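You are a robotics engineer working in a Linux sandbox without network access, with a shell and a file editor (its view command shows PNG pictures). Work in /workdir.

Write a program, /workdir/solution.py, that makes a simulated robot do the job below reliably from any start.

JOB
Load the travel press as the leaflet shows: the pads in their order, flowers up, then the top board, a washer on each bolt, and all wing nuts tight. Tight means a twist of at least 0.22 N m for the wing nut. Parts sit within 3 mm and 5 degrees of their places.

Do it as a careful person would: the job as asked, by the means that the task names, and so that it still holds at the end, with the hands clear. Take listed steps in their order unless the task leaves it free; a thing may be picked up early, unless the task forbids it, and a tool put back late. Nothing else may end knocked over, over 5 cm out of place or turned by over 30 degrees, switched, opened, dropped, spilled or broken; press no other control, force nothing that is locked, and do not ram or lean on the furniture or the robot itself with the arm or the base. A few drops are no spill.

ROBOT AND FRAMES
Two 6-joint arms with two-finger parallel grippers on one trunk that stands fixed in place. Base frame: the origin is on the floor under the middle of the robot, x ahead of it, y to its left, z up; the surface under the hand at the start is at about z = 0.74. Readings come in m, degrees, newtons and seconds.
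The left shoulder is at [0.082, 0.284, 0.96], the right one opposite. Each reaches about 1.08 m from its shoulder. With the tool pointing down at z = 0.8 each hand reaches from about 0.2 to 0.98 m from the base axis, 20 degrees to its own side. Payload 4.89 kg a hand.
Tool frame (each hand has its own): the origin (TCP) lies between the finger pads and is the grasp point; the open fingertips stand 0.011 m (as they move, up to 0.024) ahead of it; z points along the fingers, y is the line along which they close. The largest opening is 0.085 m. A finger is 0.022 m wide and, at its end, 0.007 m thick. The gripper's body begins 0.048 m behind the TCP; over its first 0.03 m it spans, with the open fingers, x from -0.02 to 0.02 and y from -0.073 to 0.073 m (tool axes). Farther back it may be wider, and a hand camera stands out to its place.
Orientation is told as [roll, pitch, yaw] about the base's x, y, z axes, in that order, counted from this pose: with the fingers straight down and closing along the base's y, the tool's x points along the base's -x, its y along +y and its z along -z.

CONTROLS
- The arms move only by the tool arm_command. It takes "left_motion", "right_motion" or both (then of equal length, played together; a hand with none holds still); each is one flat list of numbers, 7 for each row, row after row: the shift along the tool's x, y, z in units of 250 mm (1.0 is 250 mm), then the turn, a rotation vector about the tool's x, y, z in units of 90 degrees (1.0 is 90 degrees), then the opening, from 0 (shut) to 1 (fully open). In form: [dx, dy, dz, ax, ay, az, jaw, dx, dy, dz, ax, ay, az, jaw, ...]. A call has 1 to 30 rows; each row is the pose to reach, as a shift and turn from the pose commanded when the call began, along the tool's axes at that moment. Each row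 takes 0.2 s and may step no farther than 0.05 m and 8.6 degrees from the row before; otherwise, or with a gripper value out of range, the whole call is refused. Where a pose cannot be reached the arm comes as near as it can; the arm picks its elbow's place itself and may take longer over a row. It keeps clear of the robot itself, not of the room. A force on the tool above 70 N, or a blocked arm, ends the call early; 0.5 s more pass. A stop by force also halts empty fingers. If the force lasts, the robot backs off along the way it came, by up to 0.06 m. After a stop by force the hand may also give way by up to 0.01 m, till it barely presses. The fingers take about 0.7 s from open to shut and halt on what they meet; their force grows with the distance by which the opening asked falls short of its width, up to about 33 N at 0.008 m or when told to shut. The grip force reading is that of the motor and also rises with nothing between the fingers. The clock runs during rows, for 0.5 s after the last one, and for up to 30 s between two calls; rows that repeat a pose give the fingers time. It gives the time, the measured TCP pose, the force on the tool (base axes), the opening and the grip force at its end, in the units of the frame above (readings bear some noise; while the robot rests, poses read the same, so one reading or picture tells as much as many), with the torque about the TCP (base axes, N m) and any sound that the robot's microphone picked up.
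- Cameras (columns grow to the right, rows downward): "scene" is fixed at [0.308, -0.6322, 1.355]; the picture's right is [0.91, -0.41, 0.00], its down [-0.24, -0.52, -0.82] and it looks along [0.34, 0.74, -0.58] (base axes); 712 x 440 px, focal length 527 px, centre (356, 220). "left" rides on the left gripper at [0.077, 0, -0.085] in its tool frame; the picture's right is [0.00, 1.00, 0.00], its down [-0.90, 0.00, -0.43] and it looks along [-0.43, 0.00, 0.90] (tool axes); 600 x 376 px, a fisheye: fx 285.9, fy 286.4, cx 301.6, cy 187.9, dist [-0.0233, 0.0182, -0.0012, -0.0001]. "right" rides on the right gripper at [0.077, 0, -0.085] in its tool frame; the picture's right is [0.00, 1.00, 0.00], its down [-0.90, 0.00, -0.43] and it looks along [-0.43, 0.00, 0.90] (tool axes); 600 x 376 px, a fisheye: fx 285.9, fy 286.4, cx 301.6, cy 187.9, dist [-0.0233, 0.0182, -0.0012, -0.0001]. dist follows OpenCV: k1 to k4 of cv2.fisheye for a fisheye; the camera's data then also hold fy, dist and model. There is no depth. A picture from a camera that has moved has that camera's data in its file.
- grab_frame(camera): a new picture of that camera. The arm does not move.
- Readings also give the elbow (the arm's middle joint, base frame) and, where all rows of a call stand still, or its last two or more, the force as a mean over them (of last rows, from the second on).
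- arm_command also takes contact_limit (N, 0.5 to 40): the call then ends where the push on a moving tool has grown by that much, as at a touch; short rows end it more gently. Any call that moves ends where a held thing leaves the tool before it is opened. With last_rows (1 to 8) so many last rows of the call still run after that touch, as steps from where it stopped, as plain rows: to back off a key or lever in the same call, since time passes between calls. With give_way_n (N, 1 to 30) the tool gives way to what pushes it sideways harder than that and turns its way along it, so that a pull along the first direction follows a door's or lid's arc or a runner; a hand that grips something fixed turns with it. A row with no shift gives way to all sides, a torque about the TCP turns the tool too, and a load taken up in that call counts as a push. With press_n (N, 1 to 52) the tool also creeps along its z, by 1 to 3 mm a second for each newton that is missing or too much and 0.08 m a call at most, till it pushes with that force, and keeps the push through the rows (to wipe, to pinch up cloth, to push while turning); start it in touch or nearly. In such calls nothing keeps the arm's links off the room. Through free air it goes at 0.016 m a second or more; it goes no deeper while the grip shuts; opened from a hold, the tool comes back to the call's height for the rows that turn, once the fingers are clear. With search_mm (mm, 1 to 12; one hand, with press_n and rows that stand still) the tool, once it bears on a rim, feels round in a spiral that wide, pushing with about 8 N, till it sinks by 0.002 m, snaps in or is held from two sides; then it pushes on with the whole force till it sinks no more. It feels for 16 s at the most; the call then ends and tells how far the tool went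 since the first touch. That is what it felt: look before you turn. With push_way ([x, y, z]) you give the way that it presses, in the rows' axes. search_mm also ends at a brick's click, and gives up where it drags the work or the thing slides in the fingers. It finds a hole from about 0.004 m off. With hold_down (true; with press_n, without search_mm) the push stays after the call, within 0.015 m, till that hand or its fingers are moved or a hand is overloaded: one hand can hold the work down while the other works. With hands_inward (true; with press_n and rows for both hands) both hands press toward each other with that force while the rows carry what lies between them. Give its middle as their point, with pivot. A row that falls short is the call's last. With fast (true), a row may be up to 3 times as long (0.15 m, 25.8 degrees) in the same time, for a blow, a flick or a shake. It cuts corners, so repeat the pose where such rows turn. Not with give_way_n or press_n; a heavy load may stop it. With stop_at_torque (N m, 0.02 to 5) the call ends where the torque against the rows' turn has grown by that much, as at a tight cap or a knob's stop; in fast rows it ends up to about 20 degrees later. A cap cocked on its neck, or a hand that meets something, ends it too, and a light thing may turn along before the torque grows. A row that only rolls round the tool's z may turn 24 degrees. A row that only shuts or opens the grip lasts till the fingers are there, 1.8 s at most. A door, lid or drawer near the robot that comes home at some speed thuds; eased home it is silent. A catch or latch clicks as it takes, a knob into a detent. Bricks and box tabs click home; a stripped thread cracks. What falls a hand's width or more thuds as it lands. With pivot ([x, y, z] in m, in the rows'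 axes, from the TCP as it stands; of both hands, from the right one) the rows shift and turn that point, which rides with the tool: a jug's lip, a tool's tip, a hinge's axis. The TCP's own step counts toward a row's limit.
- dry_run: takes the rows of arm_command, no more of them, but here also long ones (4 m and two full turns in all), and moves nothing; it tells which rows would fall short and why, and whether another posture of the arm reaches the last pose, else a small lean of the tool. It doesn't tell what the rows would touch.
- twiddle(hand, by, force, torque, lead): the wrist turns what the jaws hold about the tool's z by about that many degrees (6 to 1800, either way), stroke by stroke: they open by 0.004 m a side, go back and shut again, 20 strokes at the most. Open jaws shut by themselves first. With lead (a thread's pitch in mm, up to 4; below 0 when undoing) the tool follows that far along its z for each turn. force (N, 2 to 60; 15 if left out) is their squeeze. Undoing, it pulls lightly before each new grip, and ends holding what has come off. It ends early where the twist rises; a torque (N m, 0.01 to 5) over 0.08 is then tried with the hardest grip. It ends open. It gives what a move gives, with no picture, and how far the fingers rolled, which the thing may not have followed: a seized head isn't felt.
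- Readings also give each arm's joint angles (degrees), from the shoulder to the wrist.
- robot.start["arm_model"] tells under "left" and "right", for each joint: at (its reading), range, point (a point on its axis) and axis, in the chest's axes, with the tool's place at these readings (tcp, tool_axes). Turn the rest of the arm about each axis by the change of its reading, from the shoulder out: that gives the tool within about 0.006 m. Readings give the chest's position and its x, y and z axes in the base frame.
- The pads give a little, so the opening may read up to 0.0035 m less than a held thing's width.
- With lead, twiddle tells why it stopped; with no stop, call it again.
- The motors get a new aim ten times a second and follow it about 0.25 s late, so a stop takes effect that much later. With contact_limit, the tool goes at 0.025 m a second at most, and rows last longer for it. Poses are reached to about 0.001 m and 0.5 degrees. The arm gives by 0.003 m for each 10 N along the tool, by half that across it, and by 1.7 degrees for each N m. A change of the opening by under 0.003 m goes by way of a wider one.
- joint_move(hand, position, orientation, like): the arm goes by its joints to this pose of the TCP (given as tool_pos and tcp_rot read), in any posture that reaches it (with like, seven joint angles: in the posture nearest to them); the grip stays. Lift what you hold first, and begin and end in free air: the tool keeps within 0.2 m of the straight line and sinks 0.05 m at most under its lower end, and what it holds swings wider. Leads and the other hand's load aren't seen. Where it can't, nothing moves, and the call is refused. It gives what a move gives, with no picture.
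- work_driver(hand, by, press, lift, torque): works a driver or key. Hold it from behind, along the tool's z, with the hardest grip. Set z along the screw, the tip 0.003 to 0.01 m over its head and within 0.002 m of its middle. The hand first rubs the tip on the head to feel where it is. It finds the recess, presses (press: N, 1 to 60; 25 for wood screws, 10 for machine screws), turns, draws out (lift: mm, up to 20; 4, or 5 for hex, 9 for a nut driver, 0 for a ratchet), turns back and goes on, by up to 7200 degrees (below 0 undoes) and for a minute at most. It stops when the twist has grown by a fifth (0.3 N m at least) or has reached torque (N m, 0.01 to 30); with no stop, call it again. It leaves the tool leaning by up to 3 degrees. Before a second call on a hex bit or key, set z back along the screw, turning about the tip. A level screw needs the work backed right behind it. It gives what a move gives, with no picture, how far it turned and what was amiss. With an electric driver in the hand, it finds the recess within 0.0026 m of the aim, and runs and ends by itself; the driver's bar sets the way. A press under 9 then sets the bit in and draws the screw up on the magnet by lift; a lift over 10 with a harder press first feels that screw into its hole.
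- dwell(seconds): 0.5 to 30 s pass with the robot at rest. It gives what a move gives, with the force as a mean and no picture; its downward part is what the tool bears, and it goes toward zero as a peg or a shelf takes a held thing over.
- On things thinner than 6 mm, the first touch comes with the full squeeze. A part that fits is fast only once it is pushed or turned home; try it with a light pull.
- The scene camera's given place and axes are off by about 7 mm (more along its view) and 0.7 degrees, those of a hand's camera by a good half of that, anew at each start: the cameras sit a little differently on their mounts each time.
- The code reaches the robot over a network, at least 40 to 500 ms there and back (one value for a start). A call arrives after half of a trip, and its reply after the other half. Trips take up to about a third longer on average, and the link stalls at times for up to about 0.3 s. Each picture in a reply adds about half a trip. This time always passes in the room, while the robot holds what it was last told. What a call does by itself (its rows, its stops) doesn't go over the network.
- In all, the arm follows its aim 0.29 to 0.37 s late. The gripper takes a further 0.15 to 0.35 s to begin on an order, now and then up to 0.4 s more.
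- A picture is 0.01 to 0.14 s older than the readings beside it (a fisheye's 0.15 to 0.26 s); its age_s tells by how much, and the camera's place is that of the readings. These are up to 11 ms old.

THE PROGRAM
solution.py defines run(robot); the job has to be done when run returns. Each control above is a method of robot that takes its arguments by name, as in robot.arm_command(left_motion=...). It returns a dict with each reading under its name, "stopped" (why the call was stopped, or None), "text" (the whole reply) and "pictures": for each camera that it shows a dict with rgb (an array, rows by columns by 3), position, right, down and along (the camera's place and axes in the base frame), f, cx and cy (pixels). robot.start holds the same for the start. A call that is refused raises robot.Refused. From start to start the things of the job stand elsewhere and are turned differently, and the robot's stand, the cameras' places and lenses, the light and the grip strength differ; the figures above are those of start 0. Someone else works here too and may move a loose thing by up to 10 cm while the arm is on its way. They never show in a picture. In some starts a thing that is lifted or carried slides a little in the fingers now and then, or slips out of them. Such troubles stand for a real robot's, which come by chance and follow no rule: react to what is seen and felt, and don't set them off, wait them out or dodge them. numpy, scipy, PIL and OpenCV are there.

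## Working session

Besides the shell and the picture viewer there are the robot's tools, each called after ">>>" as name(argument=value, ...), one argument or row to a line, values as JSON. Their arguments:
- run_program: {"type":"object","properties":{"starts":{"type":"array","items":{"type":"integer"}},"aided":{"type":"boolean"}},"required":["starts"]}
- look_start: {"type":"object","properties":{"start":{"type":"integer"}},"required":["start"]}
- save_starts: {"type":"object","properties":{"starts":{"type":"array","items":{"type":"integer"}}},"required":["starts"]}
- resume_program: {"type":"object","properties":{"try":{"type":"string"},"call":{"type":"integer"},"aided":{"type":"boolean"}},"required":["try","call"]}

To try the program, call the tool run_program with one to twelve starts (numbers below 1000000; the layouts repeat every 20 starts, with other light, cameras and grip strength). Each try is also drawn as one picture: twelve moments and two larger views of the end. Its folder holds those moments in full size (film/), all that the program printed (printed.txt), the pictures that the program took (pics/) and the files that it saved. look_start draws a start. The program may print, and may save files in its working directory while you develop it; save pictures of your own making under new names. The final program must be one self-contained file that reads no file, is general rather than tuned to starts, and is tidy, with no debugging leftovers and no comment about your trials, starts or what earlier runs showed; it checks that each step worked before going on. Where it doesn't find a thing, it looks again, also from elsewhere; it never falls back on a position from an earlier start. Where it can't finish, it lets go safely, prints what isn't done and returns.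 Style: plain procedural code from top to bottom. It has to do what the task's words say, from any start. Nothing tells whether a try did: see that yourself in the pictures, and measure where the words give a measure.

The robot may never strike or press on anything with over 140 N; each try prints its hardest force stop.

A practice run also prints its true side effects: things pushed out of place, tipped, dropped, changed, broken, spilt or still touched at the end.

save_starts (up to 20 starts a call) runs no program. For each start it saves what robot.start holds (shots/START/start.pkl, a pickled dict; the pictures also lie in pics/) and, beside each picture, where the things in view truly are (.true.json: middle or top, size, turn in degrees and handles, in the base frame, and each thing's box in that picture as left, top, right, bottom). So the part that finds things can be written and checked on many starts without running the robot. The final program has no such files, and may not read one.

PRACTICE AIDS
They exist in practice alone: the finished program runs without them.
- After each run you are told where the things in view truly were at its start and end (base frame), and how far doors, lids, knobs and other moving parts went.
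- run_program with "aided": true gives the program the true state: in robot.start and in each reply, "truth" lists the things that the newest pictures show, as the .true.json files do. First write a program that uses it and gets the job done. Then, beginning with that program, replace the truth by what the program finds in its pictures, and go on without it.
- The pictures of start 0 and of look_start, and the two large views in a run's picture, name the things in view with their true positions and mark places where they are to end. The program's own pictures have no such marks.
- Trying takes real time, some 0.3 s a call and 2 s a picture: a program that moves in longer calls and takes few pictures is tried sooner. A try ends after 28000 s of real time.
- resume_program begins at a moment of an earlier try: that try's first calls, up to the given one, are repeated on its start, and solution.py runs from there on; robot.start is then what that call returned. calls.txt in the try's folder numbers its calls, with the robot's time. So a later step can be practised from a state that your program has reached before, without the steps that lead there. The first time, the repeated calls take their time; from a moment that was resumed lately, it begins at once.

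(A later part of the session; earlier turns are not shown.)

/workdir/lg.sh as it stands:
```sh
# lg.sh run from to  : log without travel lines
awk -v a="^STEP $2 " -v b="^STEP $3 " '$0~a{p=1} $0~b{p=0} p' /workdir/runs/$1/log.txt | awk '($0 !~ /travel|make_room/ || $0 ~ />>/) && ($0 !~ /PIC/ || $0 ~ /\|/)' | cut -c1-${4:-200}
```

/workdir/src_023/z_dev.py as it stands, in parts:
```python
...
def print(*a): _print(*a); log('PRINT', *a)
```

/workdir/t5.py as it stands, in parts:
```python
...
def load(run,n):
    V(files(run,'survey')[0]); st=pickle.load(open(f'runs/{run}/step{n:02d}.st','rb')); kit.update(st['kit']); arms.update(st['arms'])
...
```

```bash
cd /workdir && sh lg.sh 024_start49 16 18 170 | grep -v "take_anew" | head -70
```

```text
STEP 16 tighten_nut ((1, 1),) call 758
759 DRY tighten_nut/locate_press/look_near/look/allowed left hand would fall short: row 10, 11, 12, 13, 14, 15 (row 10: the arm would meet the other arm; short by 0.03 m 
   = see_press True [0.5489, 0.1232, -1.4927] 0.4s
769 1401.5 tighten_nut/brace_press/sink r [446.6,65.5,773.0] [48.1,0.6,-46.6] [-0.1,-0.8,-0.3] T 0.0 o 0.0 22.1  
770 1403.2 tighten_nut/brace_press r [453.3,64.8,772.9] [48.1,0.6,-46.6] [-1.1,-0.1,0.6] T -0.01 o 0.0 22.4  
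nut on 0.6142054796218872 [ 0.     -0.0005  0.    ]
776 1416.7 tighten_nut/come_down/centre l [604.4,175.9,845.6] [-0.8,-0.5,138.0] [0.1,0.4,0.0] T 0.02 o 32.2 0.1  
777 1418.9 tighten_nut/come_down/sink l [604.3,175.9,820.3] [-0.8,-0.5,138.0] [-0.2,0.5,-0.2] T -0.02 o 32.2 0.1  
778 1419.9 tighten_nut/come_down/centre l [604.5,175.9,822.4] [-0.8,-0.5,138.0] [-0.2,-0.3,1.2] T 0.01 o 32.2 0.1  
779 1421.4 tighten_nut/grasp l [604.2,175.8,822.4] [-0.7,-0.5,138.0] [-1.0,-1.6,0.1] T 0.0 o 15.5 27.5  | washe[605,176,795]-95,0 wing[605,176,808]138,0
780 1426.1 tighten_nut/turn_nut l [604.3,176.3,822.0] [0.5,0.8,-81.5] [-0.4,-0.8,-0.3] T 0.02 o 15.5 28.1  | green[549,127,766]-91,0 yello[549,126,770]-91,0 pink[549,126,
782 1434.8 tighten_nut/turn_nut l [605.5,176.0,821.3] [0.5,0.7,-81.7] [1.5,0.2,-0.6] T 0.07 o 15.5 28.1  | green[550,126,766]-92,0 yello[549,125,770]-92,0 pink[549,125,77
784 1443.0 tighten_nut/turn_nut l [604.7,175.7,822.3] [0.9,0.2,-22.5] [0.8,1.7,-0.2] T 0.0 o 14.4 27.5 >> stopped in row 11 (left hand): the torque grew by the amount ask
785 1444.0 tighten_nut/feels_tight/turn_nut l [605.1,175.1,822.0] [0.9,0.1,-23.7] [-2.2,0.1,4.6] T 0.14 o 14.4 28.3  | blue[548,123,778]-93,0 white[550,125,782]-93,0 wash
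786 1445.1 tighten_nut/feels_tight/turn_nut l [604.5,175.7,822.2] [0.7,0.1,-25.6] [0.1,-0.5,-0.8] T 0.08 o 14.4 28.0  | yello[548,126,770]-92,0 top[549,125,800]-93,0 wash
787 1446.3 tighten_nut/turn_nut l [604.6,175.9,822.1] [0.7,0.2,-31.7] [0.2,0.2,-0.4] T -0.12 o 14.4 27.4 >> stopped in row 3 (left hand): the torque grew by the amount as
788 1447.3 tighten_nut/feels_tight/turn_nut l [604.5,176.0,822.1] [0.7,0.2,-33.1] [0.7,-0.5,0.0] T 0.19 o 14.4 27.6  | top[548,125,800]-93,1 washe[492,73,796]-92,1 washe[
789 1448.3 tighten_nut/feels_tight/turn_nut l [604.8,175.5,822.0] [0.7,0.2,-34.6] [2.5,0.6,0.3] T -0.09 o 14.4 27.5  | green[548,126,766]-92,0 washe[492,73,796]-91,0 wash
790 1449.4 tighten_nut/turn_nut l [604.4,175.5,822.0] [0.7,0.1,-37.3] [1.2,1.3,0.1] T -0.05 o 14.4 28.1 >> stopped in row 2 (left hand): the torque grew by the amount ask
791 1450.4 tighten_nut/feels_tight/turn_nut l [604.4,175.6,822.0] [0.7,0.1,-37.9] [0.1,-1.4,0.9] T 0.15 o 14.4 27.6  | washe[492,73,796]-90,0 washe[497,180,795]-87,0 wash
792 1451.5 tighten_nut/feels_tight/turn_nut l [604.4,175.6,822.0] [0.6,0.0,-39.6] [0.7,0.4,0.5] T 0.3 o 14.7 27.8  | wing[604,176,806]-15,0
793 1452.5 tighten_nut/feels_tight/turn_nut l [604.6,175.3,822.0] [0.5,0.0,-41.3] [1.4,-1.3,-0.3] T 0.36 o 14.7 27.3  | wing[605,175,806]-15,0 wing[491,73,808]-175,0 wing
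794 1454.0 tighten_nut/release l [604.6,175.3,822.0] [0.5,0.0,-41.9] [-0.3,0.1,-0.3] T -0.01 o 34.6 0.1  | washe[492,74,796]-90,1 washe[497,180,795]-88,1 wing[605,175,806
795 1455.4 tighten_nut l [603.6,175.1,851.2] [0.5,0.0,-41.9] [-0.2,0.3,-0.6] T 0.01 o 34.6 0.0  | washe[492,73,796]-88,1 washe[498,180,795]-88,0 washe[599,68,796]-90,1 wi
796 1456.6  l [603.5,175.1,851.1] [0.5,0.0,-41.9] [0.9,0.1,0.0] T 0.01 o 34.6 0.1  | washe[497,180,795]-88,0 washe[599,68,795]-91,1 wing[605,175,806]5,0
STEP 17 tighten_nut ((-1, 1),) call 796
799 1460.0 tighten_nut/see_nut_on_bolt/look_near/look/picture l [555.5,129.2,880.0] [0.0,-0.3,-39.4] [0.6,-0.3,0.4] T -0.05 o 85.0 0.2  | washe[491,73,796]-89,0 washe[497
800 PIC s107_left_see_nut_on_bolt.pkl | washe[599,68,796]-88,1 wing[605,176,806]8,0
nut on 0.6332027316093445 [0.0005 0.002  0.    ]
802 1465.0 tighten_nut/come_down/centre l [496.3,180.7,846.2] [-0.2,0.2,11.6] [0.3,0.1,-0.6] T -0.01 o 31.2 0.0  | washe[491,73,795]-87,0 washe[498,180,795]-88,1 washe[59
803 1467.2 tighten_nut/come_down/sink l [496.9,180.5,822.3] [-0.2,0.2,11.6] [-0.5,-1.0,0.4] T 0.0 o 31.2 0.0  | washe[491,73,796]-90,0 washe[497,180,795]-83,0 wing[605,17
804 1468.8 tighten_nut/grasp l [496.8,180.7,822.4] [-0.2,0.2,11.6] [-0.2,0.8,0.1] T 0.0 o 15.4 27.7  | washe[491,73,796]-90,1 washe[498,180,795]-84,0 wing[605,176,806]-5,
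805 1471.3 tighten_nut/turn_nut l [496.8,180.8,822.0] [-0.1,0.0,-82.5] [0.3,0.8,-0.1] T 0.03 o 15.4 27.5  | washe[492,73,795]-90,0 washe[497,180,795]-86,0 wing[497,181,80
807 1479.8 tighten_nut/turn_nut l [496.8,180.8,822.1] [0.0,0.0,-82.4] [-2.9,-0.4,2.0] T 0.07 o 15.4 27.5  | wing[497,181,807]-83,0
809 1488.3 tighten_nut/turn_nut l [496.8,180.8,821.6] [-0.1,0.1,-82.4] [0.1,-0.1,-0.4] T 0.06 o 15.4 27.9  | washe[492,74,795]-87,0 wing[605,176,806]-3,0 wing[497,181,806
811 1495.2 tighten_nut/turn_nut l [497.0,181.0,821.5] [0.1,0.0,48.1] [-0.7,-0.3,-0.7] T -0.14 o 14.4 27.7 >> stopped in row 5 (left hand): the torque grew by the amount a
812 1496.2 tighten_nut/feels_tight/turn_nut l [497.0,181.1,821.5] [0.1,0.0,47.1] [-0.6,-0.1,0.7] T 0.1 o 14.4 27.2  
813 1497.7 tighten_nut/turn_nut l [497.0,181.2,821.5] [0.1,0.0,25.7] [-1.1,0.5,0.3] T -0.17 o 14.4 27.9 >> stopped in row 3 (left hand): the torque grew by the amount ask
814 1498.7 tighten_nut/feels_tight/turn_nut l [497.0,181.2,821.5] [0.1,0.0,24.8] [0.0,-0.2,-0.4] T 0.07 o 14.4 27.8  
815 1499.8 tighten_nut/turn_nut l [497.0,181.2,821.4] [0.1,0.0,19.0] [0.3,0.3,-0.6] T -0.27 o 14.8 28.2 >> stopped in row 3 (left hand): the torque grew by the amount ask
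816 1500.8 tighten_nut/feels_tight/turn_nut l [497.0,181.2,821.4] [0.0,0.0,18.0] [-0.8,0.3,0.3] T 0.01 o 14.8 27.6  
817 1502.0 tighten_nut/turn_nut l [497.2,181.2,821.4] [0.0,0.0,11.8] [-0.8,-0.9,-1.2] T -0.25 o 14.8 27.0 >> stopped in row 3 (left hand): the torque grew by the amount a
818 1503.0 tighten_nut/feels_tight/turn_nut l [497.2,181.2,821.4] [0.0,0.0,10.9] [-0.9,1.4,0.5] T 0.02 o 14.8 27.9  | pink[548,125,774]-93,0
819 1504.1 tighten_nut/turn_nut l [497.2,181.2,821.4] [0.0,0.0,5.7] [1.0,0.0,0.6] T -0.12 o 14.3 27.4 >> stopped in row 3 (left hand): the torque grew by the amount asked
820 1505.1 tighten_nut/feels_tight/turn_nut l [497.0,181.2,821.4] [-0.2,0.0,4.7] [-1.3,1.2,-0.4] T 0.02 o 14.3 27.9  
821 1506.2 tighten_nut/turn_nut l [497.0,181.2,821.4] [-0.2,0.0,1.1] [0.5,0.5,-0.5] T -0.04 o 14.3 27.6 >> stopped in row 2 (left hand): the torque grew by the amount ask
822 1507.2 tighten_nut/feels_tight/turn_nut l [496.8,181.2,821.4] [-0.2,0.0,0.1] [-0.2,-0.2,0.8] T 0.05 o 14.3 27.6  
823 1508.3 tighten_nut/turn_nut l [497.2,181.2,821.3] [-0.1,-0.1,-5.5] [-0.5,0.0,-0.7] T -0.14 o 15.1 27.4 >> stopped in row 3 (left hand): the torque grew by the amount 
824 1509.3 tighten_nut/feels_tight/turn_nut l [496.9,181.2,821.3] [-0.2,0.0,-5.5] [0.0,0.0,-0.4] T 0.0 o 14.5 27.4  | washe[600,68,795]-90,0 wing[606,175,806]-1,0 wing[49
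825 1510.4 tighten_nut/turn_nut l [497.0,181.2,821.2] [-0.2,0.0,-10.1] [0.4,-0.2,0.7] T -0.15 o 14.5 27.5 >> stopped in row 2 (left hand): the torque grew by the amount a
826 1511.5 tighten_nut/feels_tight/turn_nut l [497.3,181.6,821.1] [-0.3,0.1,-10.3] [-0.3,0.1,0.4] T -0.05 o 14.5 28.0  | pink[549,125,774]-93,0 washe[499,181,795]-87,0 wi
827 1512.5 tighten_nut/turn_nut l [498.2,181.1,821.0] [-0.1,0.0,-15.1] [-0.9,0.3,1.8] T -0.07 o 14.5 27.7 >> stopped in row 3 (left hand): the torque grew by the amount a
828 1513.6 tighten_nut/feels_tight/turn_nut l [497.9,181.5,820.9] [-0.2,0.0,-15.5] [1.6,1.3,-0.4] T 0.04 o 14.5 27.5  | washe[599,67,795]-91,0 washe[607,175,795]-96,0 win
829 1514.6 tighten_nut/turn_nut l [498.0,181.3,820.8] [-0.1,0.1,-19.0] [0.8,-1.2,0.3] T -0.09 o 14.5 27.4 >> stopped in row 2 (left hand): the torque grew by the amount a
830 1515.7 tighten_nut/feels_tight/turn_nut l [498.0,181.6,820.5] [-0.1,0.1,-19.5] [0.9,0.1,0.4] T 0.03 o 14.5 27.1  | yello[549,126,770]-93,0 blue[548,123,778]-94,0 wing
831 1516.7 tighten_nut/turn_nut l [498.3,181.7,820.7] [0.1,0.2,-23.5] [-1.6,-0.2,0.3] T -0.15 o 14.5 28.5 >> stopped in row 3 (left hand): the torque grew by the amount a
832 1518.7 tighten_nut/feels_tight/turn_nut l [497.9,181.9,821.0] [0.1,0.3,-24.2] [-1.7,2.4,0.4] T 0.11 o 14.5 28.3  | green[549,127,766]-93,0 pink[549,126,774]-93,0 wash
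833 1519.8 tighten_nut/feels_tight/turn_nut l [498.5,181.4,821.1] [0.0,0.2,-26.0] [-0.6,2.3,0.4] T 0.11 o 14.5 28.1  | pink[549,125,774]-94,0 white[550,124,782]-95,0 wash
834 1520.8 tighten_nut/feels_tight/turn_nut l [498.8,181.7,821.0] [0.2,0.3,-27.8] [2.9,0.1,-0.5] T 0.21 o 14.8 27.7  | green[549,126,766]-94,0 yello[549,125,770]-94,0 blu
835 1521.8 tighten_nut/feels_tight/turn_nut l [498.8,181.9,820.9] [0.1,0.1,-29.6] [3.6,0.9,0.3] T 0.29 o 14.8 28.1  | washe[491,75,795]-87,0 wing[607,174,806]12,0 wing[49
836 1523.0 tighten_nut/feels_tight/turn_nut l [498.5,181.9,820.9] [0.2,0.0,-31.3] [-2.9,3.5,7.3] T 0.27 o 14.8 27.6  | yello[548,125,770]-94,0 pink[548,125,774]-94,0 wing
837 1524.1 tighten_nut/feels_tight/turn_nut l [498.7,182.2,821.0] [0.2,0.1,-32.8] [2.7,-0.3,-0.4] T 0.31 o 14.8 27.8  | yello[548,126,770]-94,0 top[549,125,800]-95,0 wing
838 1525.1 tighten_nut/feels_tight/turn_nut l [499.4,182.0,820.9] [0.2,0.0,-34.5] [2.3,-0.7,0.1] T 0.55 o 15.3 28.0  | blue[548,122,778]-95,0 washe[500,181,795]-88,0 wash
839 1526.5 tighten_nut/release l [498.3,181.7,821.3] [0.1,0.2,-35.3] [0.6,0.0,0.2] T 0.02 o 35.2 0.1  
840 1528.9 tighten_nut l [498.4,182.1,849.8] [0.1,0.2,-35.3] [0.4,-0.3,0.2] T -0.02 o 35.2 0.1  | washe[599,66,795]-92,0 base[549,123,777]-95,0
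841 1530.1  l [498.4,182.2,849.8] [0.1,0.2,-35.3] [0.8,0.8,0.0] T 0.01 o 35.2 0.1  | blue[549,122,778]-95,0
```

```bash
cd /workdir && cat creep.py; python creep.py 024; python creep.py 018 | head -20; python - <<'E'
import pickle,glob
f=sorted(glob.glob('/workdir/runs/024_start49/s*.pkl'))[-1]; d=pickle.load(open(f,'rb'))
for t in d['truth']:
    if 'wing' in t['name'] or 'base' in t['name'] or 'top' in t['name']: print(t)
E
```

```text
import sys,glob,re,ast,numpy as np
for f in sorted(glob.glob(f'runs/{sys.argv[1]}*/log.txt')):
    top=None;step=0;nuts={};res={};rel={}
    for l in open(f):
        if l.startswith('STEP'): 
            step=int(l.split()[1])
            for c in res: res[c].append(nuts[c]-top[1]-rel[c])
        for n,p,y in re.findall(r'(wing|top)(\[[-\d,]+\])(-?\d+)',l):
            p=np.array(eval(p))
            if n=='top': top=(p,int(y))
            elif step>=16: nuts[tuple(np.sign(p-top[0])[:2].tolist())]=int(y)
        if 'feels_tight' in l and 16<=step<=19:
            c=[(1,1),(-1,1),(1,-1),(-1,-1)][step-16]; rel[c]=nuts[c]-top[1]; res[c]=[re.search(r' T (\S+)',l)[1]]
    print(f.split('/')[1],*[str(v).replace(' ','') for v in res.values()])
024_start0
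024_start12
024_start3
024_start41 ['0.44',24,91,91,92,92] ['0.38',0,0,1,1] ['0.43',0,0,0] ['0.39',-1,-1]
024_start44 ['0.46',13,-6,-6,-5,-5] ['0.39',-1,-1,0,0] ['0.41',0,0,0] ['0.37',0,0]
024_start45 ['0.47',-10,13,13,13,13] ['0.36',-1,0,-1,-1] ['0.45',0,0,0] ['0.45',0,0]
024_start49 ['0.36',20,34,35,35,35] ['0.55',0,1,1,1] ['0.41',0,0,0] ['0.4',0,0]
024_start53
024_start56 ['0.43',0,21,21,20,20] ['0.39',0,0,0,0] ['0.43',0,-1,-1] ['0.37',-1,-1]
024_start57 ['0.36',48,72,72,71,71] ['0.36',0,0,0,0] ['0.37',0,-1,-1] ['0.41',0,0]
024_start59
024_start6
018_start20 ['0.5',0,0,7,6,6] ['0.51',0,7,7,8] ['0.52',0,-1,-1] ['0.65',0,0]
018_start22 ['0.6',0,0,6,7,7] ['0.51',0,5,5,5] ['0.62',0,0,0] ['0.56',0,0]
018_start26
018_start27 ['0.41',0,5,10,9,1,1,1] ['0.43',0,4,4,9,0,0] ['0.42',0,-1,0,0,0] ['0.59',0,3,3,3]
018_start28 ['0.66',0,1,5,5,1,0,0] ['0.46',0,3,2,8,0,0] ['0.53',0,0,2,1,1] ['0.44',0,4,2,2]
018_start30 ['0.52',0,0,1,2,2] ['0.46',1,2,1,1] ['0.59',0,0,0] ['0.57',0,0]
018_start31 ['0.55',0,1,6,6,6] ['0.54',0,5,5,5] ['0.61',0,0,0] ['0.56',0,0]
018_start32 ['0.44',0,0,5,6,6] ['0.58',0,7,8,8] ['0.56',0,1,1] ['0.55',0,0]
018_start33
018_start34 ['0.5',0,0,13,13,12] ['0.49',0,7,7,7] ['0.44',0,0,0] ['0.57',0,0]
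018_start35 ['0.42',0,-1,5,2,2] ['0.65',0,5,4,4] ['0.63',0,-1,-1] ['0.54',0,0]
018_start38 ['0.5',1,1,6,6,6] ['0.41',0,3,3,3] ['0.54',0,0,0] ['0.54',0,1]
{'name': 'travel press top', 'centre': [0.551, 0.129, 0.8], 'size': [0.14, 0.14, 0.032], 'yaw': -101.0, 'tilt': 0, 'foot_top_z': [0.784, 0.816]}
{'name': 'wing nut', 'centre': [0.614, 0.172, 0.806], 'size': [0.039, 0.016, 0.02], 'yaw': 12.0, 'tilt': 0, 'foot_top_z': [0.796, 0.816]}
{'name': 'wing nut', 'centre': [0.488, 0.085, 0.807], 'size': [0.039, 0.016, 0.02], 'yaw': 177.0, 'tilt': 0, 'foot_top_z': [0.797, 0.818]}
{'name': 'wing nut', 'centre': [0.507, 0.192, 0.806], 'size': [0.039, 0.016, 0.02], 'yaw': -13.0, 'tilt': 0, 'foot_top_z': [0.795, 0.816]}
{'name': 'wing nut', 'centre': [0.594, 0.066, 0.806], 'size': [0.039, 0.016, 0.02], 'yaw': -148.0, 'tilt': 0, 'foot_top_z': [0.796, 0.816]}
{'name': 'travel press base', 'centre': [0.551, 0.129, 0.777], 'size': [0.14, 0.14, 0.056], 'yaw': -100.0, 'tilt': 0, 'foot_top_z': [0.749, 0.805]}
```

```bash
cd /workdir && sh lg.sh 018_start27 16 18 210 | grep -v "take_anew" | head -50; cat x_probe.py | head -60; cat runs/019*/printed.txt runs/020*/printed.txt | head -60
```

```text
STEP 16 tighten_nut ((1, 1),) call 606
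607 1253.0 tighten_nut/let_go l [460.2,520.2,998.9] [0.0,0.1,-0.2] [0.3,0.2,0.2] T 0.0 o 85.2 0.1  
608 DRY tighten_nut/locate_press/look_near/look/allowed left hand would fall short: row 12, 13, 14, 15, 16, 17, 18 (row 12: the arm would meet the other arm; short by 0.005 m and 1.0 degrees; no clear posture r
   = see_press True [0.6019, 0.0188, -1.3139] 0.4s
618 1276.9 tighten_nut/hold_press/sink r [600.5,-53.6,813.8] [43.9,-0.1,-1.6] [0.4,-0.4,1.3] T 0.01 o 0.0 23.5 >> TOUCH | washe[655,-36,794]-91,0 washe[547,-34,794]-91,0
619 1278.9 tighten_nut/hold_press r [600.7,-53.9,811.4] [44.6,-0.3,-1.5] [-0.2,-2.0,22.3] T 0.07 o 0.0 23.6  | yello[603,17,770]-92,1 pink[603,17,774]-91,1 blue[603,17,777]-92,2 white[603,17,781]-91,2 top[603,1
nut on 0.6063840389251709 [0. 0. 0.]
625 1289.8 tighten_nut/come_down/centre l [655.8,71.6,844.5] [0.2,-0.4,-0.7] [-0.7,1.0,0.9] T -0.01 o 32.4 0.0  | pink[603,18,774]-91,1
626 1291.0 tighten_nut/come_down/centre l [656.5,71.8,844.5] [0.2,-0.4,-0.7] [0.1,0.2,0.3] T 0.01 o 32.4 0.1  
627 1293.4 tighten_nut/come_down/sink l [657.0,72.1,821.5] [0.2,-0.4,-0.7] [-0.1,-0.6,0.1] T 0.02 o 32.4 0.1  | yello[602,18,770]-92,1 blue[603,18,777]-92,2
628 1295.1 tighten_nut/grasp l [656.9,71.2,821.1] [0.0,0.0,-0.7] [-1.1,-2.7,0.2] T 0.01 o 15.8 29.3  | pink[603,18,773]-91,1 blue[603,18,777]-92,1 washe[550,73,795]-92,2 washe[657,70,796]-98,2
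629 1297.7 tighten_nut/turn_nut l [657.4,71.7,820.8] [0.0,0.0,-89.3] [-2.5,0.1,-0.1] T 0.05 o 15.8 29.1  | washe[657,71,795]-109,2 wing[657,71,807]91,0
631 1306.7 tighten_nut/turn_nut l [656.6,71.1,820.0] [0.2,-0.1,-89.5] [2.4,-3.7,0.1] T 0.04 o 15.8 29.0  | yello[602,18,769]-91,0 pink[602,19,773]-91,1 blue[603,18,777]-91,1 white[603,17,781]-91,1 top[603,18,79
633 1315.4 tighten_nut/turn_nut l [656.7,71.3,819.9] [0.1,0.1,-89.2] [1.0,-0.5,-0.6] T 0.02 o 15.8 28.5  | white[603,17,780]-91,1 washe[549,73,795]-94,1 washe[657,71,795]174,1 wing[657,72,806]92,0
635 1324.7 tighten_nut/turn_nut l [656.4,71.6,820.2] [0.2,0.3,-89.2] [0.8,-1.0,-0.4] T 0.04 o 15.8 28.7  | pink[603,19,773]-91,1 washe[549,73,794]-94,1 washe[657,71,794]174,1 wing[657,72,805]-88,0
637 1333.6 tighten_nut/turn_nut l [656.4,72.0,820.1] [0.1,0.1,-89.1] [0.3,-1.1,-0.2] T 0.06 o 15.8 28.8  | pink[602,19,773]-91,0 blue[603,19,776]-91,1 washe[657,71,793]174,1 wing[657,72,805]93,0
639 1342.4 tighten_nut/turn_nut l [656.5,71.5,820.1] [-0.1,0.0,-89.2] [-3.2,-1.0,-0.3] T 0.05 o 15.8 28.8  | blue[603,19,776]-91,0 white[603,17,780]-91,0 top[603,18,798]-91,0 washe[655,-36,792]-91,0 washe[549,7
641 1350.9 tighten_nut/turn_nut l [656.6,71.9,820.4] [0.2,-0.1,-89.1] [-0.6,-1.5,-0.7] T 0.07 o 14.4 29.2  | pink[602,20,773]-91,0 white[603,18,780]-90,0 washe[657,72,792]174,0 wing[657,72,804]112,0
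643 1360.2 tighten_nut/turn_nut l [657.3,71.3,820.4] [0.0,0.0,-55.7] [0.7,-0.7,-0.8] T 0.09 o 15.1 29.1 >> stopped in row 15 (left hand): the torque grew by the amount asked; the commanded pose is now the measu
644 1361.4 tighten_nut/feels_tight/turn_nut l [657.3,71.2,820.5] [0.1,0.0,-56.6] [0.9,-0.5,0.3] T 0.41 o 15.1 28.5  | wing[658,71,803]-31,0
645 1363.0 tighten_nut/release l [657.0,71.2,820.8] [0.1,0.0,-57.6] [-0.6,-0.3,-0.5] T -0.01 o 34.8 0.0  
646 1364.5 tighten_nut l [656.8,70.7,851.1] [0.1,0.0,-57.6] [0.0,0.3,0.7] T 0.0 o 34.8 0.0  | wing[550,73,808]4,0
647 1365.8  l [656.9,70.6,851.0] [0.1,0.0,-57.6] [-0.2,0.3,0.0] T 0.01 o 34.8 0.2  
STEP 17 tighten_nut ((-1, 1),) call 647
650 1370.9 tighten_nut/see_nut_on_bolt/look_near/look/picture l [625.9,74.7,878.8] [-0.1,-0.2,-0.1] [0.5,-0.5,0.1] T 0.04 o 85.1 0.1  | wing[547,-35,808]175,0
nut on 0.5745744109153748 [ 0.     -0.0005  0.    ]
653 1376.4 tighten_nut/come_down/sink l [549.9,73.2,822.5] [0.1,0.1,3.4] [-0.4,-0.1,0.1] T -0.03 o 31.9 0.0  | washe[658,70,792]174,1
654 1378.0 tighten_nut/grasp l [549.6,73.3,822.7] [0.1,0.1,3.4] [0.4,1.4,0.1] T 0.03 o 16.0 28.9  
655 1380.6 tighten_nut/turn_nut l [550.0,73.8,822.2] [0.1,0.3,-92.6] [0.2,2.9,2.2] T -0.03 o 16.0 28.7  | wing[550,73,807]-92,0
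657 1389.8 tighten_nut/turn_nut l [549.9,73.4,821.3] [0.0,0.2,-92.2] [1.6,-0.2,0.0] T 0.03 o 16.0 29.0  | wing[550,73,807]88,0
659 1398.6 tighten_nut/turn_nut l [549.5,72.5,821.5] [0.0,0.2,-92.2] [-2.3,-0.7,-1.0] T 0.03 o 16.0 28.2  | wing[657,71,803]-30,0 wing[549,73,806]-92,0
661 1407.4 tighten_nut/turn_nut l [549.3,72.9,821.8] [0.1,0.2,-92.2] [-2.6,-0.8,0.2] T 0.03 o 16.0 28.6  | washe[548,-35,793]-91,1 washe[657,71,792]174,1 wing[549,73,805]89,0
663 1417.3 tighten_nut/turn_nut l [549.3,72.9,822.2] [0.0,0.0,-92.4] [-2.0,-1.1,0.1] T 0.01 o 16.0 28.4  | wing[549,73,805]-91,0
665 1426.2 tighten_nut/turn_nut l [549.0,73.0,822.2] [0.1,-0.2,-92.6] [1.5,-4.0,0.5] T 0.05 o 16.0 28.4  | wing[549,73,804]89,0
667 1435.3 tighten_nut/turn_nut l [548.9,73.1,822.5] [0.0,-0.1,-92.4] [-1.9,0.0,-0.2] T 0.04 o 16.0 29.2  | pink[602,19,772]-91,0 white[603,17,779]-91,0 top[603,18,797]-91,0 washe[549,73,792]-94,0 washe[548,-35
669 1444.7 tighten_nut/turn_nut l [549.0,73.5,822.5] [0.0,0.3,-92.3] [1.9,0.6,-0.4] T 0.1 o 16.0 28.9  | wing[549,73,803]90,0
PRINT tighten_nut (-1, 1) - the fingers lost the nut's wings
672 1453.0 let_go l [550.1,73.1,884.4] [0.1,0.1,87.6] [-0.8,0.1,0.0] T 0.04 o 18.0 0.0  
673 1454.7 let_go r [599.6,-53.0,876.4] [43.8,-0.1,-1.6] [0.4,0.0,-0.5] T -0.01 o 0.0 23.6  | green[602,21,766]-91,1 yello[602,19,769]-91,1 white[603,17,781]-90,1 top[603,19,799]-91,1 washe[656,-36,795]-98,1 wa
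674 1455.9 let_go l [550.6,73.0,884.2] [0.1,0.1,87.6] [0.3,0.4,0.4] T 0.0 o 18.0 0.1  
675 1457.1 let_go r [599.9,-53.0,878.7] [43.8,-0.1,-1.6] [-0.4,0.2,0.1] T 0.01 o 0.0 23.9  
676 1458.2 tighten_nut/let_go l [550.6,73.1,884.2] [0.1,0.1,87.6] [-0.3,0.0,0.1] T 0.01 o 18.0 0.1  
   = see_press True [0.602, 0.0186, -1.0005] 0.4s
686 1481.7 tighten_nut/hold_press/sink r [600.6,-53.4,814.0] [43.4,0.3,-0.8] [0.9,-0.5,2.2] T -0.06 o 0.0 23.7 >> TOUCH | yello[602,19,770]-91,0 pink[602,19,774]-91,0 white[603,17,780]-90,2 top[603,18,798]-91,2
687 1483.7 tighten_nut/hold_press r [600.9,-53.7,811.5] [44.1,0.0,-0.7] [-4.6,-0.5,21.7] T 0.01 o 0.0 23.6  | pink[602,20,772]-91,0 white[603,18,779]-90,0 washe[655,-36,792]-98,0 washe[547,-34,792]-92,0 wing[65
nut on 0.6111046671867371 [0. 0. 0.]
693 1497.0 tighten_nut/come_down/sink l [547.6,72.9,821.7] [0.0,-0.2,93.0] [-0.5,0.4,0.4] T 0.03 o 31.9 0.1  | wing[548,-34,808]176,0
694 1498.2 tighten_nut/come_down/centre l [549.0,73.9,822.0] [0.0,-0.1,93.0] [0.0,0.7,0.9] T 0.0 o 31.9 0.0  | washe[657,72,792]175,0
695 1499.7 tighten_nut/grasp l [549.2,73.1,822.4] [-0.1,-0.2,93.0] [0.8,0.4,0.6] T -0.01 o 15.4 28.7  
696 1504.5 tighten_nut/turn_nut l [549.0,73.9,821.9] [0.2,0.0,-23.1] [0.8,0.8,0.4] T 0.03 o 14.7 28.5 >> stopped in row 12 (left hand): the torque grew by the amount asked; the commanded pose is now the measure
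TR = {}
_c2 = call
def call(control, **a):
    r = _c2(control, **a)
    for t in r.get('truth') or []:
        if 'wing' in t['name']: TR[tuple(int(x) for x in np.sign(np.array(t['centre'][:2]) - kit['press'][:2]))] = t
        if 'top' in t['name']: TR['top'] = t
    return r
def yaws(): return [int(TR[c]['yaw']) if c in TR else None for c in CORNERS + ['top']]
def grip(hand, corner):
    nut = see_nut_on_bolt(hand, corner)
    spot = flat([*nut[0][:2], 0], PRESS_HEIGHT + 0.004 + tip(0))[0]
    heading = posture(hand, upright(spot, 0))[2]
    come_down(hand, upright(spot, heading + 20 + wrap(bearing(nut[1][:, 1]) - heading - 20, 180)), 0.032)
    grasp(hand, 2 * BOSS_RADIUS)
def slow(hand, corner, step, count, limit):
    out = []
    for i in range(count):
        turn_nut(hand, step, 5)
        out.append((rig[hand + '_tcp_rot'][2], rig[hand + '_ft_torque'][2], int(TR[corner]['yaw'])))
        if abs(rig[hand + '_ft_torque'][2]) > limit: break
    log('PROBE', corner, step, str(out).replace(' ', ''), yaws())
def run(robot):
    rig.update(robot.start, robot=robot)
    st = pickle.loads(RESUME[0]); kit.update(st['kit']); arms.update(st['arms'])
    c = (1, -1)
    grip('right', c); log('PROBE', yaws())
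    slow('right', c, -2, 14, 0.7)
    slow('right', c, 2, 40, 1.0)
    release('right'); log('PROBE released', yaws()); grasp('right', 2 * BOSS_RADIUS); log('PROBE', yaws())
    slow('right', c, -2, 14, 0.7)
    release('right')
Traceback (most recent call last):
  File "solution.py", line 1722, in run
    for c in CORNERS: probe(c)
                      ~~~~~^^^
  File "solution.py", line 1700, in probe
    nut = see_nut_on_bolt(hand, corner)
  File "solution.py", line 1508, in see_nut_on_bolt
    view = look_near([hand], about, BOLT_HEIGHT + 0.16, facing=-SIDE[hand] * facing)
  File "solution.py", line 859, in look_near
    view = look(hands, spot, height, **options)
  File "solution.py", line 852, in look
    travel(hand, pose, jaw)
    ~~~~~~^^^^^^^^^^^^^^^^^
  File "solution.py", line 403, in travel
    play(hand, rows)
    ~~~~^^^^^^^^^^^^
  File "solution.py", line 292, in play
    raise Mishap("the part slipped out of the fingers")
<run_path>.Mishap: the part slipped out of the fingers
```

```bash
cd /workdir && grep PROBE runs/020*/log.txt runs/019*/log.txt | cut -c1-900; cat x_second.py
```

```text
runs/020_start27/log.txt:PROBE [-23, 5, -74, 150, -92]
runs/020_start27/log.txt:PROBE (1, -1) -2 [(108.3,-0.03,-72),(110.4,-0.04,-70),(112.4,-0.01,-68),(114.5,-0.05,-66),(116.2,-0.04,-64),(118.3,-0.03,-62),(120.4,-0.06,-60),(122.4,-0.03,-58),(124.4,-0.03,-56),(126.3,-0.02,-54),(128.4,-0.03,-52),(130.4,-0.05,-50),(132.5,-0.04,-48),(134.2,-0.04,-46)] [-23, 5, -46, 150, -92]
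runs/020_start27/log.txt:PROBE (1, -1) 2 [(132.4,0.03,-48),(130.4,0.03,-50),(128.4,-0.01,-52),(126.4,0.01,-54),(124.4,0.04,-56),(122.4,0.03,-58),(120.3,0.07,-60),(118.4,0.03,-62),(116.5,-0.01,-64),(114.5,0.04,-66),(112.6,0.04,-68),(110.7,0.03,-70),(108.7,0.03,-72),(106.6,0.02,-74),(104.5,0.11,-74),(102.5,0.08,-74),(100.6,0.06,-74),(98.6,0.06,-74),(96.5,0.03,-74),(94.4,0.0,-74),(92.3,-0.01,-74),(90.2,0.0,-74),(88.6,-0.01,-74),(86.6,0.06,-74),(84.6,0.1,-74),(82.8,0.14,-74),(80.9,0.3,-74),(79.3,0.58,-74),(77.9,0.87,-74),(76.3,1.17,-74)] [-23, 4, -74, 150, -93]
runs/020_start27/log.txt:PROBE released [-23, 4, -74, 150, -93]
runs/020_start27/log.txt:PROBE [-23, 4, -74, 150, -93]
runs/020_start27/log.txt:PROBE (1, -1) -2 [(77.2,0.58,-74),(78.8,0.33,-74),(80.6,0.08,-74),(82.3,-0.02,-74),(84.3,-0.04,-72),(86.2,-0.05,-70),(88.3,-0.07,-68),(90.3,-0.05,-66),(92.3,-0.02,-64),(94.5,-0.06,-62),(96.5,-0.05,-60),(98.5,-0.03,-58),(100.1,-0.03,-56),(102.2,-0.02,-54)] [-23, 5, -54, 150, -92]
runs/019_start27/log.txt:PROBE (1, 1) [(-36.6,-0.02,-20.0,-92.0),(-38.2,-0.01,-20.0,-92.0),(-39.8,0.02,-20.0,-92.0),(-41.2,-0.02,-20.0,-92.0),(-42.7,0.09,-21.0,-92.0),(-44.1,0.0,-22.0,-92.0),(-45.5,0.07,-23.0,-92.0),(-47.3,0.02,-24.0,-92.0),(-48.7,0.05,-26.0,-92.0),(-50.1,0.07,-27.0,-92.0),(-51.5,0.07,-29.0,-92.0),(-53.2,0.11,-30.0,-92.0),(-54.4,0.13,-31.0,-92.0),(-56.1,0.23,-31.0,-92.0),(-56.9,0.38,-31.0,-92.0),(-58.5,0.59,-31.0,-92.0),(-59.5,0.8,-31.0,-92.0)]
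_att2 = attempt
def attempt(step, *a, **k):
    r = _att2(step, *a, **k)
    if step.__name__ == 'tighten_nut' and a[0] == CORNERS[-1] and not r and abs(kit['press'][0] - 0.6) < 0.02:
        for c in CORNERS[:2]: _att2(tighten_nut, c)
    return r
```

```bash
cd /workdir && for r in 024_start57 024_start41; do sh lg.sh $r 16 20 600 | grep -E "STEP|turn_nut|release|brace" | python -c "
import sys,re
for l in sys.stdin:
    if l.startswith('STEP'): print('\n'+l.strip()); continue
    p=l.split()
    if 'DRY' in l: continue
    rot=eval(p[5]); w=re.findall(r'(?:wing|top|base)\[[^\]]*\]-?\d+',l)
    print(p[2].split('/')[1][:5],round(rot[2]),p[8],'STOP' if 'stopped' in l else '',*[x[0]+x[x.rindex(',')+1:].replace(']',':') for x in w],end=' | ')
"; done
```

```text
STEP 16 tighten_nut ((1, 1),) call 628
brace -47 0.01  | brace -47 0.01  | turn_ -81 0.03  w807:99 | turn_ -81 0.03  w808:6 w807:-81 | turn_ -82 0.06  w806:99 | turn_ 28 -0.02 STOP t800:-92 w806:50 | feels 26 0.04  w808:5 w806:49 | turn_ 16 -0.07 STOP t800:-93 w808:4 w808:179 w806:37 w808:-169 b777:-93 | feels 15 -0.11  w806:38 w808:-169 | turn_ -3 0.01 STOP t800:-93 w806:17 | feels -4 0.16  t800:-93 w806:20 w808:-169 | feels -6 0.31  w808:179 b777:-94 | feels -7 0.36  t800:-94 w806:19 | relea -8 -0.02  w806:44 | 
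STEP 17 tighten_nut ((-1, 1),) call 665
turn_ -82 -0.02  t800:-93 w808:4 w806:81 w808:97 b777:-93 | turn_ -82 0.02  w806:82 w807:-82 | turn_ -82 0.04  t800:-93 w806:98 | turn_ 44 -0.14 STOP t800:-94 w808:4 w808:179 w806:66 b777:-94 | feels 43 0.09  | turn_ 22 -0.07 STOP t800:-94 w808:3 w808:178 w806:82 w806:44 | feels 21 0.08  w808:4 w806:83 | turn_ 17 -0.08 STOP w806:85 w806:37 | feels 17 0.01  w806:86 w806:38 | turn_ 12 -0.18 STOP t800:-95 w808:178 w806:87 w806:33 b777:-95 | feels 11 0.06  t800:-94 w806:88 w806:33 | turn_ 6 -0.06 STOP w806:25 b777:-94 | feels 5 0.0  t800:-95 w806:26 b777:-95 | turn_ -1 -0.14 STOP w806:88 w806:19 b777:-95 | feels -1 0.03  w808:3 w806:89 w806:20 | turn_ -6 -0.15 STOP w808:177 w806:14 b777:-95 | feels -7 0.02  w808:2 w806:14 | turn_ -12 -0.09 STOP t800:-96 w808:2 w808:177 w806:88 w806:10 b777:-96 | feels -13 0.14  | feels -14 0.21  | feels -16 0.36  w806:89 | relea -16 -0.02  | 
STEP 18 tighten_nut ((1, -1),) call 701
brace -141 0.07  | brace -141 0.0  | turn_ -39 0.08  t800:-96 w807:-39 w806:88 w806:10 | turn_ -39 0.03  t800:-96 w807:141 | turn_ 68 -0.14 STOP t800:-97 w808:1 w806:89 w806:87 w806:9 b777:-97 | feels 67 0.13  | feels 65 0.12  w806:88 | feels 64 0.18  w806:86 | feels 62 0.18  w806:84 | feels 60 0.15  w806:82 | feels 58 0.15  w806:81 | feels 56 0.17  w806:79 | feels 55 0.22  w806:77 | feels 53 0.2  t800:-97 w808:0 w806:76 | feels 51 0.22  w808:0 w806:74 w806:9 | feels 49 0.21  w806:72 w806:8 b777:-97 | feels 47 0.21  w806:71 | feels 46 0.23  w806:69 | feels 44 0.26  w806:68 | feels 42 0.25  w806:66 | feels 40 0.31  w806:64 | feels 38 0.27  w806:62 | feels 37 0.22  t800:-98 w807:-1 w806:60 w806:86 w806:8 b777:-98 | feels 35 0.32  w806:59 | feels 33 0.23  w806:57 | feels 32 0.34  t800:-98 w806:56 | feels 30 0.37  t800:-99 w807:-1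 w806:54 w806:7 | relea 29 -0.03  | 
STEP 19 tighten_nut ((-1, -1),) call 754
turn_ -32 -0.02  w807:147 w806:86 | turn_ -33 0.05  w806:-33 b777:-99 | turn_ 25 -0.11 STOP w806:-133 | feels 24 0.18  | feels 22 0.14  w806:-134 w806:53 w806:85 b777:-99 | feels 20 0.16  w806:-136 | feels 18 0.12  w806:-137 w806:86 | feels 17 0.24  w806:-139 w806:85 | feels 15 0.24  w806:-140 | feels 13 0.21  w806:-142 w806:85 | feels 12 0.28  w806:-143 | feels 10 0.28  w806:-145 | feels 8 0.31  w806:-147 | feels 6 0.33  w806:-148 | feels 4 0.33  w806:-150 | feels 2 0.33  w806:-152 | feels 1 0.34  w806:-153 | feels -1 0.41  w806:-155 | relea -2 0.0  | 
STEP 16 tighten_nut ((1, 1),) call 626
brace -44 0.0  | brace -44 0.02  | turn_ -80 0.03  w807:100 | turn_ -81 0.06  t800:-90 w808:178 w808:-177 w807:-81 w808:8 b777:-90 | turn_ -81 0.02  t800:-91 w808:177 w808:-178 w806:99 w808:7 b777:-91 | turn_ 14 0.01 STOP t800:-91 w808:177 w808:-178 w806:36 w808:7 b777:-91 | feels 13 0.05  w808:177 | turn_ 1 -0.17 STOP w808:177 w808:-178 w806:22 w808:7 b777:-91 | feels 0 0.06  w808:177 w808:-178 w806:23 | turn_ -12 -0.09 STOP w806:9 | feels -13 0.02  | turn_ -18 -0.06 STOP t800:-92 w808:176 w808:-179 w806:5 w808:6 b777:-92 | feels -19 0.24  | feels -21 0.18  t800:-92 w806:3 b777:-92 | feels -22 0.03  t800:-92 w808:-179 w806:2 | turn_ -28 -0.08 STOP t800:-92 w808:176 w808:-179 w806:-6 | feels -29 0.3  w806:-5 w808:6 | feels -31 0.22  w806:-7 w808:6 b777:-92 | feels -33 0.24  w806:-9 | feels -35 0.09  w808:176 w808:-179 w806:-11 | turn_ -42 -0.04 STOP w806:-22 | feels -43 0.13  w808:176 w806:-20 | feels -45 0.23  t800:-93 w808:175 b777:-93 | feels -46 0.44  w808:-180 w806:-21 w808:5 | relea -47 -0.03  w806:-10 | 
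STEP 17 tighten_nut ((-1, 1),) call 676
turn_ -82 0.04  t800:-94 w808:174 w808:179 w806:11 w807:-82 b777:-94 | turn_ -82 0.05  t800:-93 w808:175 w808:180 w806:19 w807:99 b777:-93 | turn_ -82 0.06  t800:-94 w808:174 w808:179 w806:69 w806:-81 b777:-94 | turn_ 40 -0.15 STOP w808:179 w806:69 w806:-118 | feels 40 0.17  | feels 38 0.22  w806:-119 | feels 36 0.2  w806:-120 | feels 35 0.21  w806:-122 | feels 33 0.24  w806:-124 | feels 31 0.24  w806:-126 | feels 29 0.19  w806:-127 | feels 28 0.19  w806:-129 | feels 26 0.24  w806:-130 | feels 24 0.24  w806:-132 | feels 22 0.3  w806:-134 | feels 21 0.28  w806:-135 | feels 19 0.27  w806:-137 | feels 17 0.28  w806:-139 | feels 15 0.32  w806:69 w806:-140 | feels 13 0.34  w808:173 w806:-142 | feels 12 0.34  w806:-144 | feels 10 0.35  w806:-145 | feels 8 0.38  w808:173 w806:-147 | relea 7 0.01  b777:-94 | 
STEP 18 tighten_nut ((1, -1),) call 716
brace -138 0.01  | brace -138 0.02  | brace -138 0.0  | brace -138 0.02  | turn_ -40 -0.02  w807:-40 | turn_ -41 0.06  w806:140 | turn_ 50 -0.13 STOP t800:-95 w806:71 w808:178 w806:68 b777:-95 | feels 49 0.19  w806:72 | feels 47 0.16  t800:-95 w806:70 w808:178 w806:68 w806:-148 | feels 46 0.18  w806:68 | feels 44 0.17  w806:67 | feels 42 0.2  w806:65 | feels 40 0.25  w806:63 | feels 38 0.16  t800:-95 w806:62 w808:178 | feels 37 0.22  t800:-95 w806:60 | feels 35 0.22  w806:58 w806:68 b777:-95 | feels 33 0.22  t800:-96 w806:57 w808:177 w806:67 w806:-148 b777:-96 | feels 31 0.25  w806:55 w808:177 | feels 30 0.25  w806:53 w806:-149 | feels 28 0.28  w806:52 w806:-149 | feels 26 0.27  t800:-96 w806:50 w806:-149 | feels 24 0.27  t800:-96 w806:48 w807:177 w806:67 | feels 23 0.43  w806:47 | relea 22 -0.04  w807:177 | 
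STEP 19 tighten_nut ((-1, -1),) call 766
turn_ -34 0.02  w807:-35 w806:-149 | turn_ -35 0.05  w806:145 | turn_ 28 -0.15 STOP t800:-97 w806:46 w806:49 b777:-97 | feels 27 0.15  w806:50 | feels 25 0.17  | feels 23 0.23  w806:47 | feels 21 0.17  w806:45 | feels 20 0.22  w806:44 | feels 18 0.22  w806:42 | feels 16 0.21  w806:41 | feels 14 0.27  w806:39 | feels 13 0.28  w806:37 | feels 11 0.34  w806:36 | feels 9 0.31  w806:34 | feels 7 0.3  w806:32 | feels 6 0.39  w806:46 w806:31 b777:-97 | relea 5 0.01  w806:30 | 
```

```bash
cd /workdir && grep -E "^(7[4-9]|8[0-3]) " runs/024_start59/log.txt | cut -c1-220; cat slips.py; python slips.py 024; python slips.py 021;  python slips.py 018; nproc
```

```text
74 130.8 lay_pad/take_pad r [697.0,294.2,853.3] [60.9,-0.2,3.1] [-0.5,0.2,0.0] T -0.04 o 3.9 40.4  | green[676,354,820]-87,29
76 135.9 lay_pad/set_pad_down/travel/steer r [620.2,-18.0,884.7] [60.1,0.2,-0.1] [0.7,0.3,1.0] T -0.01 o 3.9 40.5  | green[603,42,850]-90,30
78 139.5 lay_pad/set_pad_down/locate_press/look_near/look/travel/steer l [596.1,230.5,914.3] [-0.2,13.9,55.1] [-0.6,-0.4,-1.1] T -0.02 o 85.1 0.0  
80 PIC s017_left_locate_press.pkl 
81 143.3 lay_pad/set_pad_down r [619.3,113.3,884.0] [60.0,-0.1,0.1] [-0.1,0.3,-0.1] T 0.01 o 0.1 36.0  | green[605,150,792]-90,25
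82 144.1 withdraw/travel/make_room/steer r [619.4,113.2,884.2] [60.1,-0.1,0.0] [0.9,-0.1,-0.2] T 0.0 o 0.1 35.4 >> stopped in row 1 (right hand): the held thing left the tool; the commanded pose is now the measured one 
83 148.9 withdraw/travel/make_room/steer r [458.4,-520.1,998.3] [-0.1,-0.2,0.1] [-0.8,-0.4,-0.3] T -0.01 o 0.1 35.8  
import sys,re,glob,numpy as np
from scipy.spatial.transform import Rotation as R
# relative pose of the held thing over each carry
for d in sorted(glob.glob(f'runs/{sys.argv[1]}_start*'),key=lambda x:int(x.split('start')[1])):
    out=[];base=None;n=0
    for l in open(d+'/log.txt'):
        m=re.match(r'(\d+) ([\d.]+) (\S+) ([lr]) (\[.*?\]) (\[.*?\]) (\[.*?\]) T \S+ o (\S+) (\S+)',l)
        if not m: continue
        w=m[3]; p=np.array(eval(m[5])); rot=R.from_euler('xyz',eval(m[6]),degrees=True).as_matrix()@np.diag([-1,1,-1])
        if w.endswith('grasp') and 'tighten' not in w: base='new'; hand=m[4]; n+=1; continue
        if base is None or m[4]!=hand: continue
        if 'release' in w or 'take_anew' in w or float(m[9])<1.2: base=None; continue
        if float(m[8])<1.5: out.append(f'{m[1]}:{w}:OUT'); base=None; continue
        want={'lay_pad':('green','yello','pink','blue','white'),'lay_top':('top',),'lay_was':('washe',)}.get(w[:7],('wing',))
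        c=[(np.linalg.norm(np.array(eval(x[1]))-p),x) for x in re.findall(r'([a-z]+)(\[[-\d,]+\])(-?\d+),(\d+)',l.split('|')[-1]) if x[0] in want]
        if not c or min(c)[0]>(85 if 'pad' in w else 32): continue
        x=min(c)[1]; rel=(np.array(eval(x[1]))-p)@rot
        if isinstance(base,str): base=(rel,x[0])
        elif x[0]==base[1] and np.linalg.norm(rel-base[0])>(4 if 'pad' in w else 1.6): out.append(f"{m[1]}:{x[0]}:{w.split('/')[-1]}:{(rel-base[0]).round(1).tolist()}t{x[3]}".replace(' ','')); base=(rel,x[0])
    print(d[5:],n,'grasps',' '.join(out[:9]))
024_start0 15 grasps 
024_start3 12 grasps 
024_start6 15 grasps 116:yello:set_pad_down:[-0.2,-0.1,4.5]t24
024_start12 12 grasps 108:yello:steer:[-0.8,0.1,4.9]t24 113:yello:set_pad_down:[-0.9,0.0,5.9]t24
024_start41 14 grasps 
024_start44 14 grasps 
024_start45 15 grasps 400:wing:steer:[0.1,-0.4,1.7]t0 508:wing:steer:[-0.1,-0.1,2.9]t0 577:wing:sink:[-1.3,0.5,1.2]t5
024_start49 17 grasps 553:wing:start_nut:[0.6,0.7,-1.4]t0 658:wing:sink:[-0.9,0.4,1.4]t4
024_start53 17 grasps 215:white:steer:[0.5,0.3,6.1]t24 267:top:steer:[-0.7,0.1,6.9]t0 712:start_nut/take_nut/stand_nut/put_aside/pick_up:OUT
024_start56 15 grasps 211:white:picture:[-0.5,-0.4,4.0]t24 406:wing:steer:[1.0,-0.2,2.7]t1
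024_start57 15 grasps 
024_start59 1 grasps 81:lay_pad/set_pad_down:OUT
021_start0 5 grasps 
021_start1 5 grasps 
021_start3 10 grasps 
021_start4 5 grasps 
021_start5 5 grasps 
021_start6 5 grasps 
021_start9 13 grasps 73:green:take_pad:[0.4,4.1,0.2]t25 392:blue:set_pad_down:[-0.0,-4.2,-0.3]t30
021_start12 5 grasps 178:blue:steer:[1.8,-0.0,3.9]t31
021_start13 9 grasps 295:lay_pad/set_pad_down/travel/steer:OUT 342:pink:set_pad_down:[-0.6,-4.0,5.2]t34 347:pink:set_pad_down:[0.2,4.4,0.4]t30
021_start16 6 grasps 222:blue:set_pad_down:[0.5,-5.1,0.4]t30
021_start17 5 grasps 
021_start19 10 grasps 356:blue:set_pad_down:[-0.5,4.3,0.7]t30
018_start20 14 grasps 
018_start22 17 grasps 611:wing:hop:[0.1,0.3,1.8]t0
018_start26 7 grasps 106:lay_pad/take_pad:OUT
018_start27 14 grasps 
018_start28 17 grasps 
018_start30 14 grasps 
018_start31 16 grasps 
018_start32 16 grasps 
018_start33 2 grasps 75:green:travel:[4.0,-0.7,0.5]t30
018_start34 14 grasps 458:wing:travel:[-0.7,0.4,2.9]t0
018_start35 16 grasps 420:wing:sink:[1.1,-0.2,1.2]t0
018_start38 18 grasps 532:wing:sink:[0.6,-0.3,2.4]t0
2
```

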